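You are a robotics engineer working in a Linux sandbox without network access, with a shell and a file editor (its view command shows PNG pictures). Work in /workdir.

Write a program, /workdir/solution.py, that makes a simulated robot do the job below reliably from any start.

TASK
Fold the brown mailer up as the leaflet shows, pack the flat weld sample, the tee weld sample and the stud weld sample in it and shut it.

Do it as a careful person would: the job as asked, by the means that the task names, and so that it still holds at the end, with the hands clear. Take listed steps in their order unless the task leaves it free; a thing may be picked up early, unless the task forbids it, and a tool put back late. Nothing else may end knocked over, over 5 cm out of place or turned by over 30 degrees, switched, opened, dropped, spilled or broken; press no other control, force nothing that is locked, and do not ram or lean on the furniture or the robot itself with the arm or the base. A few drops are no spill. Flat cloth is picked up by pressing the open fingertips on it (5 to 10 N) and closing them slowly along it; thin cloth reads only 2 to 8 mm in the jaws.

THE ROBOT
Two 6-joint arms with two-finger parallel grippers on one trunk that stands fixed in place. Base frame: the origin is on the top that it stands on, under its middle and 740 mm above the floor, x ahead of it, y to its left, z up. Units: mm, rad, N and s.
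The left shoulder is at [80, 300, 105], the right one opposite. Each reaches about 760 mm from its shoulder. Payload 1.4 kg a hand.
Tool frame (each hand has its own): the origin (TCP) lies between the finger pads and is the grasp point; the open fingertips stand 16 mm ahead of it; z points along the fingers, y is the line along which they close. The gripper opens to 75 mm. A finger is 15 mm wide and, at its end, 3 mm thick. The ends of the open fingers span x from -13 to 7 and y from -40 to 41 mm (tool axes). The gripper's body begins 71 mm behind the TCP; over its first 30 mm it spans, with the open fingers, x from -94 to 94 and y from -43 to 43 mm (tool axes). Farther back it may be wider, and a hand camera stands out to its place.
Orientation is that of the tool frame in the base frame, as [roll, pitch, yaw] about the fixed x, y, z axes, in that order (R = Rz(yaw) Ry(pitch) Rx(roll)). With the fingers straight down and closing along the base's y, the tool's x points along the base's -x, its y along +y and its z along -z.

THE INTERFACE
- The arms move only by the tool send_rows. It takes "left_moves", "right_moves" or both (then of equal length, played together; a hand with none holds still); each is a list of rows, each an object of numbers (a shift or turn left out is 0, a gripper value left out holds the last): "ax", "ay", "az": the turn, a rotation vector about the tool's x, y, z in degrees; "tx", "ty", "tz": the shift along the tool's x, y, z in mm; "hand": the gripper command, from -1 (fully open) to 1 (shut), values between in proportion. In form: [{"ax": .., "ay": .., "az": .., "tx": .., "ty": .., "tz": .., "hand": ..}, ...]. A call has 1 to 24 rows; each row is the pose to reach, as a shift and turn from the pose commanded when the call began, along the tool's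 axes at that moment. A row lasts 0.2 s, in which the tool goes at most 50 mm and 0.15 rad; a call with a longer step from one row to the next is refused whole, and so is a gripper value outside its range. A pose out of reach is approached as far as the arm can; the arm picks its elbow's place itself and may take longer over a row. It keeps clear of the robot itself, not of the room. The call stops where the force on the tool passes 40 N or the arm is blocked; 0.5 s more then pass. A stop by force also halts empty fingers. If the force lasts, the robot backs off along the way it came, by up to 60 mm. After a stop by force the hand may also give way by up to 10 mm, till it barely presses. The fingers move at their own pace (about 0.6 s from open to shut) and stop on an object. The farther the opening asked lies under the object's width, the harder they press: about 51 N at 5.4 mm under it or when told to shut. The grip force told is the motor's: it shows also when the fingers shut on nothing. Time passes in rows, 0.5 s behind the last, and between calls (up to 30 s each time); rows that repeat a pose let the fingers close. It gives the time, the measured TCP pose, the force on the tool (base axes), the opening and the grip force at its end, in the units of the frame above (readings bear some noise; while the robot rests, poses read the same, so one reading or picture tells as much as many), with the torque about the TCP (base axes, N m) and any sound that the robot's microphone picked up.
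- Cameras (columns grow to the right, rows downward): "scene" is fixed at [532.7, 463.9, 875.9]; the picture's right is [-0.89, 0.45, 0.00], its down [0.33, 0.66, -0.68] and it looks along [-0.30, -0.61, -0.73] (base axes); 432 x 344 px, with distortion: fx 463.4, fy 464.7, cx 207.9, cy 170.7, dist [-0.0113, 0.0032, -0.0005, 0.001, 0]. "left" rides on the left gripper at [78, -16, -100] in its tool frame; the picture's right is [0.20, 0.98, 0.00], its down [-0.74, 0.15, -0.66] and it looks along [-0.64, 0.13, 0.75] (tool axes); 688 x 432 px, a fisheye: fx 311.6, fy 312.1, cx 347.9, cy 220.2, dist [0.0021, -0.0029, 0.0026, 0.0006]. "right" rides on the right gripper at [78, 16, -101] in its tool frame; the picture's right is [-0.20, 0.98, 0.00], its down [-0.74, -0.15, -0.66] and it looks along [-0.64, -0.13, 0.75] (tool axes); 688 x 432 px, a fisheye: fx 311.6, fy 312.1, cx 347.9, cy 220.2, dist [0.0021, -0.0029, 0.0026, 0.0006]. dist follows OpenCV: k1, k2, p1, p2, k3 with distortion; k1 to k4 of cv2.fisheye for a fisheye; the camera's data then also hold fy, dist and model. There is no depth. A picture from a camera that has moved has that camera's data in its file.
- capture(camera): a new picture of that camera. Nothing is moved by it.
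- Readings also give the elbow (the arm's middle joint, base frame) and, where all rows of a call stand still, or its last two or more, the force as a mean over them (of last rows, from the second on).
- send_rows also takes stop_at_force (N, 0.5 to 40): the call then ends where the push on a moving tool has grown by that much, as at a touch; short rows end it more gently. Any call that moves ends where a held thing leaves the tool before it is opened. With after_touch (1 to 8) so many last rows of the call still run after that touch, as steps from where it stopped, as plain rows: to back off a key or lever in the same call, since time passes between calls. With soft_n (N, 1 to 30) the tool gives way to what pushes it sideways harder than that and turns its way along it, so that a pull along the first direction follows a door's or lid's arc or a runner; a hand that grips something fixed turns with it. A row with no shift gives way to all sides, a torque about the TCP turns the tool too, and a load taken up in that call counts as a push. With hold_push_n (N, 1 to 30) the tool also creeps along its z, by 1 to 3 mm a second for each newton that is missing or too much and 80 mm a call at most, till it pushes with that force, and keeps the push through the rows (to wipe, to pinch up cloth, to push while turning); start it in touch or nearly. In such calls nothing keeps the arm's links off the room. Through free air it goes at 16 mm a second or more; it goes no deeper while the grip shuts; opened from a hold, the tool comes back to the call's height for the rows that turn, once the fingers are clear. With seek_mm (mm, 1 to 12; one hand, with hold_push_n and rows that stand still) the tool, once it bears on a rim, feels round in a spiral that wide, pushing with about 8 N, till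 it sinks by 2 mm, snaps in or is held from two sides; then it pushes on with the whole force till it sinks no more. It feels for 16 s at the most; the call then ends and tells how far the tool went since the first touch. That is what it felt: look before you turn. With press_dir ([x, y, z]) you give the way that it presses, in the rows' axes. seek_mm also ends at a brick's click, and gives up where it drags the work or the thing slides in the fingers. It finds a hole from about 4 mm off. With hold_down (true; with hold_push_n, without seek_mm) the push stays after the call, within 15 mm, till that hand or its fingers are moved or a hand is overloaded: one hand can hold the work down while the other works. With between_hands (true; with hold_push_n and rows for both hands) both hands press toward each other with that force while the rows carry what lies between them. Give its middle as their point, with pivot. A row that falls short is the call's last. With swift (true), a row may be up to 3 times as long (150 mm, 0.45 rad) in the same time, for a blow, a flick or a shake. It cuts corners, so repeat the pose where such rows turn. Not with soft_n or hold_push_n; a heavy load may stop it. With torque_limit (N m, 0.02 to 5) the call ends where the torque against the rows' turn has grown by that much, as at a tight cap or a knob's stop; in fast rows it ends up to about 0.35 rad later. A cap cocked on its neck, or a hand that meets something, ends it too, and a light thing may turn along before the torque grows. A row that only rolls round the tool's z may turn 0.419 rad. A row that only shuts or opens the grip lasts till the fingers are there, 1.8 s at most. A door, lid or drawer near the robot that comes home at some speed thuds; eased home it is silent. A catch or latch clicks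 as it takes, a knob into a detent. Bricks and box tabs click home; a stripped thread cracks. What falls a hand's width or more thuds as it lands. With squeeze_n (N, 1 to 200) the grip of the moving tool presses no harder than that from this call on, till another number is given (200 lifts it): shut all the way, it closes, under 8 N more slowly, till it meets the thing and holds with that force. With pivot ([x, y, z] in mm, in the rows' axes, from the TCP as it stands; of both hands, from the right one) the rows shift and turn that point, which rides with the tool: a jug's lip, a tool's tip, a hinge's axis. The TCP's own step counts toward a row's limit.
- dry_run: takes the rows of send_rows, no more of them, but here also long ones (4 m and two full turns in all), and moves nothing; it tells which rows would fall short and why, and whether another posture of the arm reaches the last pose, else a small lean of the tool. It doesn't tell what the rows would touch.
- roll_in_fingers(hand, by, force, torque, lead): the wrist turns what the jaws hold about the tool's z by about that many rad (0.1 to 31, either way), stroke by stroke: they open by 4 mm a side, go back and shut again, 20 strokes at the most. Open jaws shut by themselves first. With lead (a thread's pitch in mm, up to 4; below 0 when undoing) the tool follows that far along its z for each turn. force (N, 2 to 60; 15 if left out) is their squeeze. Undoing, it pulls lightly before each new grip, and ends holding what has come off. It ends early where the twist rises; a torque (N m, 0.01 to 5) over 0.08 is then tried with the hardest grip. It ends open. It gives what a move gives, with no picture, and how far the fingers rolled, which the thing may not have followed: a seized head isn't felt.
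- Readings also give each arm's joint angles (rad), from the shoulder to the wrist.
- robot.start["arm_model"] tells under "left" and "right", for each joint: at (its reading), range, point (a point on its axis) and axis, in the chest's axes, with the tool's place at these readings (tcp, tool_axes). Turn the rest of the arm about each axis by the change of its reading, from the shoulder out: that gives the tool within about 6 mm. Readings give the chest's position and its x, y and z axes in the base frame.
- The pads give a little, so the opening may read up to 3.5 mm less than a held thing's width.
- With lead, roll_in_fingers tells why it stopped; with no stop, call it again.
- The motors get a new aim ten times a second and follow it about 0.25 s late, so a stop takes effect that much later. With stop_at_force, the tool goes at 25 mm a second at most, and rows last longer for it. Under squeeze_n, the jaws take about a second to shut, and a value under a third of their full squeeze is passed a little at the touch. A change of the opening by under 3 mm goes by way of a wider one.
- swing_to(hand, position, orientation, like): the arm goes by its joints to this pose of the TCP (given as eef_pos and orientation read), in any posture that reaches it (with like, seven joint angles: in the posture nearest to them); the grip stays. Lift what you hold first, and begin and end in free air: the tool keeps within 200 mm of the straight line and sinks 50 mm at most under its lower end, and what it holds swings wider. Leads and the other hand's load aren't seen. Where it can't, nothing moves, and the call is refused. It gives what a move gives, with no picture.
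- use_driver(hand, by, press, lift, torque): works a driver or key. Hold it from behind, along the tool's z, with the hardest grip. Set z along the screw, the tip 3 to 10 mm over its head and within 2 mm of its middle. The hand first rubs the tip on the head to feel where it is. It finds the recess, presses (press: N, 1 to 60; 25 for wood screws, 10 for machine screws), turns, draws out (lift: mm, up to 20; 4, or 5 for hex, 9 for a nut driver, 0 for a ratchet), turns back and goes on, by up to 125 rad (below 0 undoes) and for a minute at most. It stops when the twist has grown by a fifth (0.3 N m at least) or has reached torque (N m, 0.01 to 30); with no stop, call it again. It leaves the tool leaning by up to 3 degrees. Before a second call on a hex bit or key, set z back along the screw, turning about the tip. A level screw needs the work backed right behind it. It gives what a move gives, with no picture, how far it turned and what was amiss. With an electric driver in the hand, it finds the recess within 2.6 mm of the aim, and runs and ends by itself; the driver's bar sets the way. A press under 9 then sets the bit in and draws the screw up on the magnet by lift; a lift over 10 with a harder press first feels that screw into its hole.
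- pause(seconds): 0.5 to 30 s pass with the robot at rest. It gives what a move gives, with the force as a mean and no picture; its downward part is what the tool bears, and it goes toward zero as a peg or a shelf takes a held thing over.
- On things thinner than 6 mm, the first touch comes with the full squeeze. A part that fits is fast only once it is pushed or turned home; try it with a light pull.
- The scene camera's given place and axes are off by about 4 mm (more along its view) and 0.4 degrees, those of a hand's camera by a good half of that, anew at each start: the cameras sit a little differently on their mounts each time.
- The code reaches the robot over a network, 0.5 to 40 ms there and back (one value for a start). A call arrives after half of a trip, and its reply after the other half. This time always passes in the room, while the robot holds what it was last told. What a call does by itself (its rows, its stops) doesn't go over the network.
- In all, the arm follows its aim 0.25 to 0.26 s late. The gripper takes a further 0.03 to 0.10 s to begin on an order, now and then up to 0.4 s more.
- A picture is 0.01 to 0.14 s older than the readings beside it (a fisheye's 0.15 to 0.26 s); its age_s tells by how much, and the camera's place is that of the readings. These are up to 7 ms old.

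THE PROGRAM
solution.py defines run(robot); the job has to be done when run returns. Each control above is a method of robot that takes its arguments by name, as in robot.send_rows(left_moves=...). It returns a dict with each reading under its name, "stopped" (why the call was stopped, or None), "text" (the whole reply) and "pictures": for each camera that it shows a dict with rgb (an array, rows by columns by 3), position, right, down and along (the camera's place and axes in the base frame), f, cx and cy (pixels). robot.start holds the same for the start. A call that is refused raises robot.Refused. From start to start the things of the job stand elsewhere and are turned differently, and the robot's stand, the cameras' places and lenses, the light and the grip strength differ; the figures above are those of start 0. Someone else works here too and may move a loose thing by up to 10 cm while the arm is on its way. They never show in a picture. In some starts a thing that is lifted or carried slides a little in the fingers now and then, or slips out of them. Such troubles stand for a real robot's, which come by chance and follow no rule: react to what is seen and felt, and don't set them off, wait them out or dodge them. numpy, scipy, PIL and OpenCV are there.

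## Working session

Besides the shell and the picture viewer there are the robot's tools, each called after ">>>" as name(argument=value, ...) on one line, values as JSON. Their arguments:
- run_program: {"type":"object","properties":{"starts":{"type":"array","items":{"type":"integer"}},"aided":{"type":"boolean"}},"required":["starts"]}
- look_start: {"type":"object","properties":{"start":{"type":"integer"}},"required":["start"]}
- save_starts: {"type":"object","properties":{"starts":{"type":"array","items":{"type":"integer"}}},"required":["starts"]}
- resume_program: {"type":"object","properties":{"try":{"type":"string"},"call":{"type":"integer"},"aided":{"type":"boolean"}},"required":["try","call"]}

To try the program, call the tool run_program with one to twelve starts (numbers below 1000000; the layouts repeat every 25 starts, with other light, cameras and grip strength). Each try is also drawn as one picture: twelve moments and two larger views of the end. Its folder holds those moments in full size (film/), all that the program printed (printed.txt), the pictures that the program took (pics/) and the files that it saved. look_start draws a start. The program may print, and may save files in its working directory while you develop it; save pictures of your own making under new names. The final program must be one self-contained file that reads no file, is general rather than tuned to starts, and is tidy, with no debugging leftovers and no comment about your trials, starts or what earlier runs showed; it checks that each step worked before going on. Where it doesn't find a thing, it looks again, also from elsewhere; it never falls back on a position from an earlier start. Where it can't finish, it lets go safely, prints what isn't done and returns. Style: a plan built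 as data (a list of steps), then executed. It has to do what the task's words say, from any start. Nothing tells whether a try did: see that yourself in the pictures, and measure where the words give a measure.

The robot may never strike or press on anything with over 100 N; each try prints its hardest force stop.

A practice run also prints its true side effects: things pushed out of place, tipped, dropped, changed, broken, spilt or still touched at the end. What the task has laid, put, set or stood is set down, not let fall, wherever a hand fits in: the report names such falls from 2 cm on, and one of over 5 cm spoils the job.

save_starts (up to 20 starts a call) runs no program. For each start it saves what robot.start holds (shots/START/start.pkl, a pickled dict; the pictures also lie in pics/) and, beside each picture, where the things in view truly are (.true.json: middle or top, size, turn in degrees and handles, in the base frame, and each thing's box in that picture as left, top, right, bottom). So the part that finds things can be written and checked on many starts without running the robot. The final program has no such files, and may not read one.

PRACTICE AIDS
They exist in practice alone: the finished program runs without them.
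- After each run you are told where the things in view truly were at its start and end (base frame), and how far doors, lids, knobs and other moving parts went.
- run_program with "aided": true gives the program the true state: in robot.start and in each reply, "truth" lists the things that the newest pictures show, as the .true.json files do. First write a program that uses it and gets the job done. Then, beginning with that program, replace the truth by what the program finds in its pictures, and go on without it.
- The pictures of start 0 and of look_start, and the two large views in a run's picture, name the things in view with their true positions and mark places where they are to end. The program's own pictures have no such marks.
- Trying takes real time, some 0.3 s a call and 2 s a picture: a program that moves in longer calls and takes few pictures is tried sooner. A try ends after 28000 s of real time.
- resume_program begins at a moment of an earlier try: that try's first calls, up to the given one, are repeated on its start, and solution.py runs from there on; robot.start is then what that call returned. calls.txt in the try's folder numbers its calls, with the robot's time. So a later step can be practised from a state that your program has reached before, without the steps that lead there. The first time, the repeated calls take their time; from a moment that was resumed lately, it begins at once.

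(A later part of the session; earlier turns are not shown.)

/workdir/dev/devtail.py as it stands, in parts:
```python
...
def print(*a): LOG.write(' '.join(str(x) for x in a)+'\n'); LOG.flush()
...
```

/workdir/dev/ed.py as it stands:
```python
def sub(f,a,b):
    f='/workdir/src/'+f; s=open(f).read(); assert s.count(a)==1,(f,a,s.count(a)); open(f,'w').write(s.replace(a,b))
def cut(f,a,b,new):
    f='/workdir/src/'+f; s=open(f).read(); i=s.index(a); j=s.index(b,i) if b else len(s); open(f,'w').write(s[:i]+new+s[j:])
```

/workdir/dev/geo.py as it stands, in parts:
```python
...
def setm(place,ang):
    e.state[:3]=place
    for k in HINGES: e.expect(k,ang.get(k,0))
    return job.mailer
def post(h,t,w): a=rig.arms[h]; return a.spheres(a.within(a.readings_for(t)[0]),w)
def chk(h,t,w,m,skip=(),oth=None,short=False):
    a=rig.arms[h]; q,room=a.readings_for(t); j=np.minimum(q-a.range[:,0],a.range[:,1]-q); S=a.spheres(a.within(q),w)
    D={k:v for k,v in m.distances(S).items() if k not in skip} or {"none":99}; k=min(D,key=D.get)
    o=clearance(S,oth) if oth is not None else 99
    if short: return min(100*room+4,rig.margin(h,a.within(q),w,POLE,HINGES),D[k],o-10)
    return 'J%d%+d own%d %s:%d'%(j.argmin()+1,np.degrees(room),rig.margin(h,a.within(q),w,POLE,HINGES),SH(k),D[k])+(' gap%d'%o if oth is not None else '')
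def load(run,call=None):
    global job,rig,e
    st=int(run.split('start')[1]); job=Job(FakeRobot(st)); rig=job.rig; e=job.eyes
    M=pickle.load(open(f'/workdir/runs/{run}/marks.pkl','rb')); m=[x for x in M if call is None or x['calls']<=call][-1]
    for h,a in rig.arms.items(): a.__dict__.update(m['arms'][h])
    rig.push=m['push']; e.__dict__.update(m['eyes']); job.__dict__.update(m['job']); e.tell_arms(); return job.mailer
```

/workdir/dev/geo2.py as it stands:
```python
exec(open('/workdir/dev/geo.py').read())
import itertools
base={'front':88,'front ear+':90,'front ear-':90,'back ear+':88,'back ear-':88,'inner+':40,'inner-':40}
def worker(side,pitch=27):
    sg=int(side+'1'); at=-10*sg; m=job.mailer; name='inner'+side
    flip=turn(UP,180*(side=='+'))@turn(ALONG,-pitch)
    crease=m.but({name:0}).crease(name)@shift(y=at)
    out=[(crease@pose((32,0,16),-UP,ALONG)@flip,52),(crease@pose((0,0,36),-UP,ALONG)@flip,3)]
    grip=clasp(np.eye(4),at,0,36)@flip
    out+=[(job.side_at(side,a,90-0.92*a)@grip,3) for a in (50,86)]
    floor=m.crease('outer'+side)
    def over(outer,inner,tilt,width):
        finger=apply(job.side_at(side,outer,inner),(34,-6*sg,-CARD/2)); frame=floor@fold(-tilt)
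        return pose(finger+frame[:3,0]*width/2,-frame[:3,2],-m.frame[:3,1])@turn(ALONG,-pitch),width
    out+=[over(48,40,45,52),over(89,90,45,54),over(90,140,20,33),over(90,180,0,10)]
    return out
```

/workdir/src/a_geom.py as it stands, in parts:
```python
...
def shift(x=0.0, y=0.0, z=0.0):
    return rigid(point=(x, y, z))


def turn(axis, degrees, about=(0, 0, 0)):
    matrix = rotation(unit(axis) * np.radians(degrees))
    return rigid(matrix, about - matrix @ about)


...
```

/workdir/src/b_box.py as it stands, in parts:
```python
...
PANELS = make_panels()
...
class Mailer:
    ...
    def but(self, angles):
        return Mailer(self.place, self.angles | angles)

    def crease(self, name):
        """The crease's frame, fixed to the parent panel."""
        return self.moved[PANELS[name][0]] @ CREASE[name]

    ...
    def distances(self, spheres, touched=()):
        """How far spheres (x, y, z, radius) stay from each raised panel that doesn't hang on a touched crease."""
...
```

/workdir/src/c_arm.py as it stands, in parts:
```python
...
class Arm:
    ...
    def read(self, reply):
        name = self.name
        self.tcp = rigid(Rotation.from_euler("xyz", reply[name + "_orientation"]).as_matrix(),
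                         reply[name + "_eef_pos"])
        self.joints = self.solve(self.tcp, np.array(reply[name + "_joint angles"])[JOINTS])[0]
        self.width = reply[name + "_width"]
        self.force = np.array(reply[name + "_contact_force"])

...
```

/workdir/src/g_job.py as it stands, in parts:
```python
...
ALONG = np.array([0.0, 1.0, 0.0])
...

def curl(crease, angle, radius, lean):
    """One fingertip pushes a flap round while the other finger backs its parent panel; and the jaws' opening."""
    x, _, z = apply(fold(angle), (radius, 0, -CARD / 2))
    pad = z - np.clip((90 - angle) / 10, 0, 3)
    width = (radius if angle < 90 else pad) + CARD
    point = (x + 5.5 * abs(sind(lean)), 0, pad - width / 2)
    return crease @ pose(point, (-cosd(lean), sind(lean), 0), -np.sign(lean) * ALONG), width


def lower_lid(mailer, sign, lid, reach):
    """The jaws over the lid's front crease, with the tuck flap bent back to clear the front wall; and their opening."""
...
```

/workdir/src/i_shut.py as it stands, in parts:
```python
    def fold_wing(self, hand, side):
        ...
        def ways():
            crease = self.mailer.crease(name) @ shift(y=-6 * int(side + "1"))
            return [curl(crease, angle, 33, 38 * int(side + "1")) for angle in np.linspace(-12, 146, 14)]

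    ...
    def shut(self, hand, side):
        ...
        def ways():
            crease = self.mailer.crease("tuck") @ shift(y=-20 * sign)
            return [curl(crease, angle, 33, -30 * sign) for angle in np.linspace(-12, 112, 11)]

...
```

```bash
cd /workdir; python3 - <<'E'
exec(open('dev/ed.py').read())
sub('i_shut.py','33, 38 * int(side + "1"))','33, -38 * int(side + "1"))')
sub('i_shut.py','return [curl(crease, angle, 33, -30 * sign) for angle in np.linspace(-12, 112, 11)]','return [curl(crease, angle, 33, 30 * sign, 1) for angle in np.linspace(-12, 112, 11)]')
sub('i_shut.py','33, -38 * int(side + "1"))','33, -38 * int(side + "1"), -1)')
sub('g_job.py','def curl(crease, angle, radius, lean):','def curl(crease, angle, radius, lean, facing):')
sub('g_job.py','-np.sign(lean) * ALONG), width','facing * np.sign(lean) * ALONG), width')
E
cat > /tmp/t.py <<'E'
exec(open('/workdir/dev/geo2.py').read())
m=load('049_start15')
box={'front':88,'back':82}|{n+s:90 for n in('front ear','back ear','outer','top','inner') for s in '+-'}
m=setm((0,0,0),box)
def W(m,s,el=38): return [curl(m.crease('wing'+'+-'[s<0])@shift(y=-6*s),a,33,-el*s,-1) for a in(-12,90,146)]
def T(m,s): return [curl(m.crease('tuck')@shift(y=-20*s),a,33,30*s,1) for a in(-12,112)]+[lower_lid(m,s,l,r) for l,r in((6,33),(35,27),(67,20))]
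for s in(1,-1):
  for t,w in W(m,s)[:1]+T(m,s)[:1]: print(s,t[:3,3],t[:3,2],t[:3,0],round(w))
for place in((268,0,270),(240,0,270),(240,0,290),(268,-30,303),(255,60,308),(240,40,290),(240,0,250),(268,30,237)):
  m=setm(place,box); r=lambda h,L:[round(chk(h,t,w,m,list(PANELS),None,True)) for t,w in L]
  print(place,'L wing-',r('left',W(m,-1)),'R wing+',r('right',W(m,1)),'L shut',r('left',T(m,-1)),'R shut',r('right',T(m,1)))
m=setm((240,0,270),box)
for a,(t,w) in zip((0,90,146),W(m,-1)): print({k:round(v) for k,v in m.but({'wing-':a}).distances(post('left',t,w)).items() if v<20})
for (l,a),(t,w) in zip(((0,0),(0,112),(6,113),(35,113),(67,113)),T(m,-1)): print({k:round(v) for k,v in m.but({'lid':l,'tuck':a,'back':90 if l else 82,'wing+':86,'wing-':86}).distances(post('left',t,w)).items() if v<20})
E
python3 /tmp/t.py
```

```text
1 [112.5  96.3 109.8] [-0.8 -0.1 -0.6] [-0.6  0.1  0.8] 36
1 [ 20.  107.7 190.7] [-0.5 -0.1 -0.9] [-0.9  0.1  0.5] 36
-1 [-112.5   96.3  109.8] [ 0.8 -0.1 -0.6] [0.6 0.1 0.8] 36
-1 [-20.  107.7 190.7] [ 0.5 -0.1 -0.9] [0.9 0.1 0.5] 36
(268, 0, 270) L wing- [51, 31, 15] R wing+ [47, 27, 12] L shut [8, 0, -8, -16, -19] R shut [5, -2, -10, -17, -20]
(240, 0, 270) L wing- [50, 27, 10] R wing+ [46, 24, 7] L shut [4, -5, -14, -24, -27] R shut [1, -7, -16, -25, -29]
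(240, 0, 290) L wing- [9, -31, -618] R wing+ [23, 37, 48] L shut [-44, -998, -1835, -2609, -2878] R shut [-3, 24, 27, 24, 23]
(268, -30, 303) L wing- [-865, -2602, -3045] R wing+ [-26, -5, 3] L shut [-2122, -3186, -4055, -3812, -3547] R shut [-404, -3, 22, 34, 50]
(255, 60, 308) L wing- [-10, -31, -749] R wing+ [-217, -1, 7] L shut [-453, -1573, -2621, -3025, -2720] R shut [-2552, -15, 22, 38, 49]
(240, 40, 290) L wing- [41, 6, -17] R wing+ [34, 51, 39] L shut [-17, -31, -868, -1649, -1923] R shut [-4, 20, 15, 11, 10]
(240, 0, 250) L wing- [28, 41, 52] R wing+ [4, -35, -588] L shut [3, 28, 29, 26, 24] R shut [-35, -927, -1740, -2499, -2764]
(268, 30, 237) L wing- [-19, 0, 8] R wing+ [-890, -2590, -3019] L shut [-235, 2, 26, 37, 54] R shut [-2084, -3128, -3973, -4019, -3751]
{'wing-': 0}
{'lid': 1, 'wing-': 1}
{'lid': -1, 'tuck': 13, 'wing-': 0}
{'tuck': -5}
{'lid': -4, 'tuck': -4, 'wing-': 17}
{'lid': -4, 'tuck': -4, 'wing-': 15}
{'lid': -5, 'tuck': 2, 'wing-': 17}
{'front': 14, 'lid': 0, 'tuck': 1, 'wing-': 8}
```

```bash
cd /workdir; cat > /tmp/t.py <<'E'
exec(open('/workdir/dev/geo2.py').read())
m=load('049_start15')
box={'front':88,'back':82}|{n+s:90 for n in('front ear','back ear','outer','top','inner') for s in '+-'}
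def W(m,s,el=38): return [curl(m.crease('wing'+'+-'[s<0])@shift(y=-6*s),a,33,-el*s,-1) for a in(-12,146)]
def T(m,s,le): return [curl(m.crease('tuck')@shift(y=-30*s),a,33,le*s,1) for a in(-12,112)]+[(t@turn(ALONG,le-30),w) for t,w in [lower_lid(m,s,l,r) for l,r in((6,33),(67,20))]]
m=setm((240,0,290),box); print([chk('right',t,w,m,list(PANELS)) for t,w in T(m,1,30)],[chk('left',t,w,m,list(PANELS)) for t,w in W(m,-1)],T(m,1,38)[2][0][:3,2],T(m,1,38)[1][0][:3,2])
for place in itertools.product((230,260),(0,40,80),(278,286)):
  m=setm(place,box); r=lambda h,L:min(round(chk(h,t,w,m,list(PANELS),None,True)) for t,w in L)
  print(place,'L wing-',[r('left',W(m,-1,el)) for el in(28,38,50)],'R wing+',[r('right',W(m,1,el)) for el in(28,38,50)],'R shut',[r('right',T(m,1,le)) for le in(22,30,38)])
E
python3 /tmp/t.py
```

```text
['J4-4 own65 none:99', 'J4+10 own65 none:99', 'J6+13 own65 none:99', 'J6+10 own65 none:99'] ['J6+2 own52 none:99', 'J6-356 own65 none:99'] [-0.2  0.6 -0.8] [-0.3  0.5 -0.8]
(230, 0, 278) L wing- [-24, -14, -10] R wing+ [25, 27, 24] R shut [-14, -10, -8]
(230, 0, 286) L wing- [-634, -191, -31] R wing+ [33, 34, 31] R shut [-5, 6, 14]
(230, 40, 278) L wing- [13, 16, 13] R wing+ [-3, 5, 8] R shut [-25, -23, -22]
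(230, 40, 286) L wing- [-14, -6, -6] R wing+ [24, 27, 25] R shut [-8, -3, -1]
(230, 80, 278) L wing- [37, 38, 37] R wing+ [-24, -12, -6] R shut [-34, -33, -33]
(230, 80, 286) L wing- [38, 33, 24] R wing+ [2, 10, 12] R shut [-16, -13, -12]
(260, 0, 278) L wing- [-19, -8, -5] R wing+ [31, 31, 28] R shut [-6, -2, 1]
(260, 0, 286) L wing- [-417, -31, -25] R wing+ [26, 27, 25] R shut [-16, -3, 7]
(260, 40, 278) L wing- [15, 18, 16] R wing+ [5, 12, 13] R shut [-17, -15, -13]
(260, 40, 286) L wing- [-12, -3, -2] R wing+ [32, 33, 30] R shut [-24, -4, 8]
(260, 80, 278) L wing- [40, 41, 39] R wing+ [-16, -5, 0] R shut [-26, -25, -25]
(260, 80, 286) L wing- [31, 29, 23] R wing+ [10, 16, 18] R shut [-1898, -10, -4]
```

```bash
cd /workdir; ls src dev; wc -l src/*
```

```text
dev:
body.py
cam.py
cheat.py
devtail.py
ed.py
expP.py
expR.py
fake
fake2
fit0.py
fit1.py
free028.pkl
g_job_047.py
geo.py
geo2.py
kfit.py
kin.py
last
lib0.py
lift_back.txt
log
mk
mk2
mont
off.py
ol.py
s
truepic.py

src:
a_geom.py
b_box.py
c_arm.py
d_rig.py
e_view.py
f_eyes.py
g_job.py
h_pack.py
i_shut.py
   90 src/a_geom.py
   91 src/b_box.py
  139 src/c_arm.py
  213 src/d_rig.py
   68 src/e_view.py
  397 src/f_eyes.py
  413 src/g_job.py
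   21 src/h_pack.py
   55 src/i_shut.py
 1487 total
```

```bash
cd /workdir; cat src/a_geom.py src/b_box.py src/c_arm.py
```

```text
"""Fold a roll-end mailer, pack three weld samples in it and shut it."""
import re
from copy import copy
from functools import cached_property
from types import SimpleNamespace

import cv2
import numpy as np
from scipy.ndimage import maximum_filter1d
from scipy.spatial import ConvexHull
from scipy.spatial.transform import Rotation

UP = np.array([0.0, 0.0, 1.0])
HANDS = ("left", "right")


class Trouble(Exception):
    """A step did not work."""


# ---------------------------------------------------------------- geometry

def sind(a):
    return np.sin(np.radians(a))


def cosd(a):
    return np.cos(np.radians(a))


def unit(v):
    v = np.asarray(v, float)
    return v / np.linalg.norm(v)


def rotation(vector):
    return cv2.Rodrigues(np.asarray(vector, float))[0]


def turn_of(matrix):
    return Rotation.from_matrix(matrix).as_rotvec()


def rigid(matrix=np.eye(3), point=(0, 0, 0)):
    out = np.eye(4)
    out[:3, :3], out[:3, 3] = matrix, point
    return out


def shift(x=0.0, y=0.0, z=0.0):
    return rigid(point=(x, y, z))


def turn(axis, degrees, about=(0, 0, 0)):
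    matrix = rotation(unit(axis) * np.radians(degrees))
    return rigid(matrix, about - matrix @ about)


def pose(point, z, x):
    """The frame at a point with the given z axis and its x axis as near to x as can be."""
    z = unit(z)
    x = unit(x - z * np.dot(x, z))
    return rigid(np.column_stack([x, np.cross(z, x), z]), point)


def planar(x, y, yaw):
    return shift(x, y) @ turn(UP, yaw)


def inverse(frame):
    return rigid(frame[:3, :3].T, -frame[:3, :3].T @ frame[:3, 3])


def apply(frame, points):
    return np.asarray(points, float) @ frame[:3, :3].T + frame[:3, 3]


def between(a, b, part):
    matrix = a[:3, :3] @ rotation(turn_of(a[:3, :3].T @ b[:3, :3]) * part)
    return rigid(matrix, a[:3, 3] + (b[:3, 3] - a[:3, 3]) * part)


def apart(a, b):
    """Distance in mm and angle in degrees between two frames."""
    return np.linalg.norm(a[:3, 3] - b[:3, 3]), np.degrees(np.linalg.norm(turn_of(a[:3, :3].T @ b[:3, :3])))


def wrap(degrees, period=360):
    return (degrees + period / 2) % period - period / 2


# ---------------------------------------------------------------- the mailer
# Mailer frame: origin under the middle of the floor panel, y toward the lid, z up.

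CARD = 3.0


def mirrored(half):
    return half + [(-x, y) for x, y in reversed(half)]


def make_panels():
    """name: (parent, point on the crease, outward direction, outline), all in the flat blank."""
    ear = [(85, 110.4), (108, 109.2), (133, 95), (133, 59), (129, 54.4), (85, 54.4)]
    panels = {
        "floor": (None, (0, 0), (1, 0), mirrored([(88.2, -51.6), (88.2, 51.5)])),
        "front": ("floor", (0, -51.6), (0, -1), mirrored(
            [(3.5, -104), (8, -107.6), (9.5, -112.8), (86, -112.8), (86, -51.6)])),
        "back": ("floor", (0, 51.5), (0, 1), mirrored([(86, 51.5), (86, 112.4)])),
        "lid": ("back", (0, 112.4), (0, 1), mirrored([(78.5, 112.4), (78.5, 212)])),
        "tuck": ("lid", (0, 212), (0, 1), mirrored(
            [(73.3, 212), (73.3, 248), (70.6, 258), (63.3, 265.3), (53.3, 268)])),
    }
    for side, sign in (("+", 1), ("-", -1)):
        for name, parent, x, y, outline in (
                ("wing", "lid", 77.1, 171, [(77.1, 115), (92, 119), (104, 127), (118, 141), (129.6, 157),
                                            (129.4, 186), (82, 205), (77.1, 205)]),
                ("back ear", "back", 85, 82, ear),
                ("front ear", "front", 85, -82, [(x, -y) for x, y in ear]),
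                ("outer", "floor", 88.2, 0, [(88.2, -52.6), (149.3, -52.6), (149.3, 52.6), (88.2, 52.6)]),
                ("top", "outer" + side, 149.3, 0, [(149.3, -50), (156.2, -50), (156.2, 50), (149.3, 50)]),
                ("inner", "top" + side, 156.2, 0, [(156.2, -49.5), (215.5, -46.5), (215.5, -9), (218.5, -8),
                                                   (218.5, 8), (215.5, 9), (215.5, 46.5), (156.2, 49.5)])):
            panels[name + side] = (parent, (sign * x, y), (sign, 0), [(sign * a, b) for a, b in outline])
    return panels


PANELS = make_panels()
HULLS = {name: ConvexHull(panel[3]).equations for name, panel in PANELS.items()}
HINGES = [name for name in PANELS if name != "floor"]
# Crease frames: x away from the crease along the flat panel, y along the crease, z out of the inner face.
CREASE = {name: pose((*point, CARD / 2), UP, np.array([*out, 0.0])) for name, (_, point, out, _) in PANELS.items()}


def fold(degrees):
    """A fold about a crease, in that crease's frame."""
    c, s = cosd(degrees), sind(degrees)
    return np.array([[c, 0, -s, 0], [0, 1, 0, 0], [s, 0, c, 0], [0, 0, 0, 1]])


def lineage(name):
    """The creases that a panel hangs on."""
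    return [] if name == "floor" else [name] + lineage(PANELS[name][0])


class Mailer:
    """Where the mailer lies and how far each crease is folded."""

    def __init__(self, place=(0, 0, 0), angles=None):
        self.place = np.array(place, float)
        self.angles = dict.fromkeys(HINGES, 0.0) | (angles or {})
        self.frame = planar(*self.place)
        self.moved = {"floor": self.frame}
        for name in HINGES:
            self.moved[name] = self.flap(name) @ inverse(CREASE[name])
        self.panels = np.array(list(self.moved.values()))  # from the flat blank to where each panel now is

    def but(self, angles):
        return Mailer(self.place, self.angles | angles)

    def crease(self, name):
        """The crease's frame, fixed to the parent panel."""
        return self.moved[PANELS[name][0]] @ CREASE[name]

    def flap(self, name):
        """The crease's frame, fixed to the panel itself."""
        return self.crease(name) @ fold(self.angles[name])

    def distances(self, spheres, touched=()):
        """How far spheres (x, y, z, radius) stay from each raised panel that doesn't hang on a touched crease."""
        out = {}
        for name, frame in self.moved.items():
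            if name in self.raised and not set(lineage(name)) & set(touched):
                flat = apply(inverse(frame), spheres[:, :3])
                beside = (flat[:, :2] @ HULLS[name][:, :2].T + HULLS[name][:, 2]).max(1).clip(0)
                out[name] = (np.hypot(beside, flat[:, 2] - CARD / 2) - spheres[:, 3]).min() - CARD / 2
        return out

    @cached_property
    def raised(self):
        return {name for name, frame in self.moved.items() if max(PANELS[name][3] @ frame[2, :2]) + frame[2, 3] > 12}

# ---------------------------------------------------------------- the arms
# All hand poses are those of the point between the fingertips, with the tool's axes.

JOINTS = [0, 1, 3, 4, 5, 6]
FINGERTIP = shift(1.5, 0, 16)
HALF_TURN = turn(UP, 180)
STRAIGHT_ELBOW = 0.45
STIFFNESS = np.array([300, 450, 450, 11, 12, 11.0])  # N m / rad, of the joints' servos
FLEX = np.array([0, 0.5, 0, 10, 10, 10]) / 1000  # rad / N m, unseen by the motors
POLE = np.array([(0, 0, 20, 50), (0, 0, 60, 40)] + [(0, 0, z, 20) for z in range(100, 600, 30)], float)


def hand_spheres(width, side):
    """The hand as spheres (x, y, z, radius) in the tool frame."""
    spheres = [(-80, 0, -102, 15), (10, 4 * side, -118, 8), (35, 8 * side, -113, 8), (58, 12 * side, -108, 8),
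               (81, 16 * side, -103, 16)]
    spheres += [(-44, 0, z, 31) for z in (-110, -140, -172)] + [(x, 0, -76, 18) for x in (-5, -42, -78)]
    for sign in (-1, 1):
        spheres += [(x, sign * max(32, width / 2 + 20), -74, 17) for x in (-5, -42, -78)]
        spheres += [(x, sign * (width / 2 + r - 2), z, r) for x, z, r in (
            (4, 13, 3), (-2, 13, 3), (3, 5, 4), (-7, 5, 4), (2, -7, 6), (-15, -7, 6), (0, -24, 9), (-26, -24, 9),
            (-3, -45, 13), (-28, -45, 13), (-50, -50, 11))]
    return np.array(spheres, float)


def clearance(a, b):
    return (np.linalg.norm(a[:, None, :3] - b[None, :, :3], axis=2) - a[:, None, 3] - b[None, :, 3]).min()


class Arm:
    """One arm's kinematics, with the errors of its joints and its footing that the pictures have shown."""

    def __init__(self, start, name):
        model, chest = start["arm_model"][name], np.array(start["chest position"])
        self.name, self.side = name, 1 if name == "right" else -1
        self.home = np.array(model["at"])[JOINTS]
        self.range = np.array(model["range"])[JOINTS]
        self.range[2, 0] = STRAIGHT_ELBOW
        self.points = np.array(model["point"])[JOINTS] + chest
        self.axes = np.array([unit(axis) for axis in np.array(model["axis"])[JOINTS]])
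        u, _, v = np.linalg.svd(np.array(model["tool_axes"]).T)
        self.tool = rigid(u @ v, np.array(model["tcp"]) + chest)
        self.offsets, self.footing = np.zeros(6), np.eye(4)
        self.trim = np.zeros(6)
        self.joints = self.home
        self.read(start)
        self.commanded, self.goal = self.tcp, self.tip()

    def read(self, reply):
        name = self.name
        self.tcp = rigid(Rotation.from_euler("xyz", reply[name + "_orientation"]).as_matrix(),
                         reply[name + "_eef_pos"])
        self.joints = self.solve(self.tcp, np.array(reply[name + "_joint angles"])[JOINTS])[0]
        self.width = reply[name + "_width"]
        self.force = np.array(reply[name + "_contact_force"])

    def chain(self, q):
        """The tool frame, and each joint's point and axis."""
        matrix, offset, points, axes = np.eye(3), np.zeros(3), [], []
        for point, axis, angle in zip(self.points, self.axes, q - self.home):
            points.append(matrix @ point + offset)
            axes.append(matrix @ axis)
            matrix = matrix @ rotation(axis * angle)
            offset = points[-1] - matrix @ point
        return rigid(matrix, offset) @ self.tool, np.array(points), np.array(axes)

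    def solve(self, tcp, q, slack=0.4, stiff=200):
        """Joint angles near q, and up to some slack past their ends, for a tool frame; and the error left."""
        low, high = self.range[:, 0] - slack, self.range[:, 1] + slack
        low[2] = self.range[2, 0]
        for _ in range(60):
            now, points, axes = self.chain(q)
            error = np.r_[tcp[:3, 3] - now[:3, 3], stiff * turn_of(tcp[:3, :3] @ now[:3, :3].T)]
            jacobian = np.vstack([np.cross(axes, now[:3, 3] - points).T, stiff * axes.T])
            free = np.ones(6, bool)
            for _ in range(2):
                step = (jacobian * free).T @ np.linalg.solve(jacobian * free @ jacobian.T + 9 * np.eye(6), error)
                free &= ~((q <= low) & (step < 0) | (q >= high) & (step > 0))
            if np.abs(step).max() < 1e-4:
                break
            q = np.clip(q + step * min(1, 0.4 / np.abs(step).max()), low, high)
        return q, error

    def within(self, q):
        return np.clip(q, self.range[:, 0] + 0.012, self.range[:, 1] - 0.012)

    def sag(self, q):
        """How far the links' weight bends the joints beyond their readings."""
        tcp, points, axes = self.chain(q)
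        masses = ((1.3, points[1:3].mean(0), 2), (1.0, points[2:4].mean(0), 3), (0.45, points[3:5].mean(0), 4),
                  (0.4, points[5], 5), (0.8, apply(tcp, (-35, 0, -80)), 6))
        torque = np.zeros(6)
        for mass, middle, n in masses:
            torque[:n] -= 9.81e-3 * mass * np.cross(axes[:n], middle - points[:n])[:, 2]
        return FLEX * torque

    def tip(self, q=None):
        """Where the fingertips truly are at these readings."""
        q = self.joints if q is None else q
        return self.footing @ self.chain(q + self.offsets + self.sag(q))[0] @ FINGERTIP

    def readings_for(self, tip):
        """The readings at which the fingertips are at a pose, and the room left to the joints' ends."""
        tcp, q = inverse(self.footing) @ tip @ inverse(FINGERTIP), self.home.copy()
        away = tcp[:3, 3] - 200 * tcp[:3, 2] - self.points[0]
        q[0] = self.axes[0, 2] * np.arctan2(away[1], away[0])
        now, _, axes = self.chain(q)
        q[5] = np.clip(turn_of(tcp[:3, :3] @ now[:3, :3].T) @ axes[5], -2, 2)
        q, error = self.solve(tcp, q)
        q = q - self.offsets - self.sag(q)
        return q, min(*(q - self.range[:, 0]), *(self.range[:, 1] - q), 0.5 - np.linalg.norm(error) / 2)

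    def nearest(self, tip, q):
        """Readings near q for a pose, the hand leaning where a joint is at its end; and how far they miss it."""
        bend = self.offsets + self.sag(q)
        true = copy(self)
        true.home, true.tool = self.home - bend, self.tool @ FINGERTIP
        q, error = true.solve(inverse(self.footing) @ tip, self.within(q), -0.012, 15)
        return q, np.linalg.norm(error[:3])

    def lean_for(self, q, point, force):
        """How far the command has to lead the joints for the hand to push with a force at a point."""
        _, points, axes = self.chain(q)
        return np.cross(axes, point - points) @ force / 1000 / STIFFNESS

    def spheres(self, q=None, width=None):
        """The whole arm as spheres."""
        tcp, points, axes = self.chain((self.joints if q is None else q) + self.offsets)
        tcp, points = self.footing @ tcp, apply(self.footing, points)
        hand = hand_spheres(self.width if width is None else width, self.side)
        motor = axes[4] * np.sign((points[4] - points[5]) @ axes[4])
        wrist = points[4] - motor * ((points[4] - points[5]) @ motor)
        links = [(*(wrist + 55 * motor), 34), (*(wrist + 82 * motor), 34), (*points[3], 46),
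                 (*((points[3] + wrist + 50 * motor) / 2), 36), (*points[2], 48)]
        links += [(*(points[2] + (points[3] - points[2]) * part), 38) for part in (0.2, 0.4, 0.6, 0.8)]
        links += [(*(points[1] + (points[2] - points[1]) * part), 36) for part in (0.8, 0.6, 0.4, 0.2)]
        links += [(*points[1], 48), (*points[0][:2], 40, 45)]
        return np.vstack([np.c_[apply(tcp, hand[:, :3]), hand[:, 3]], links])
```

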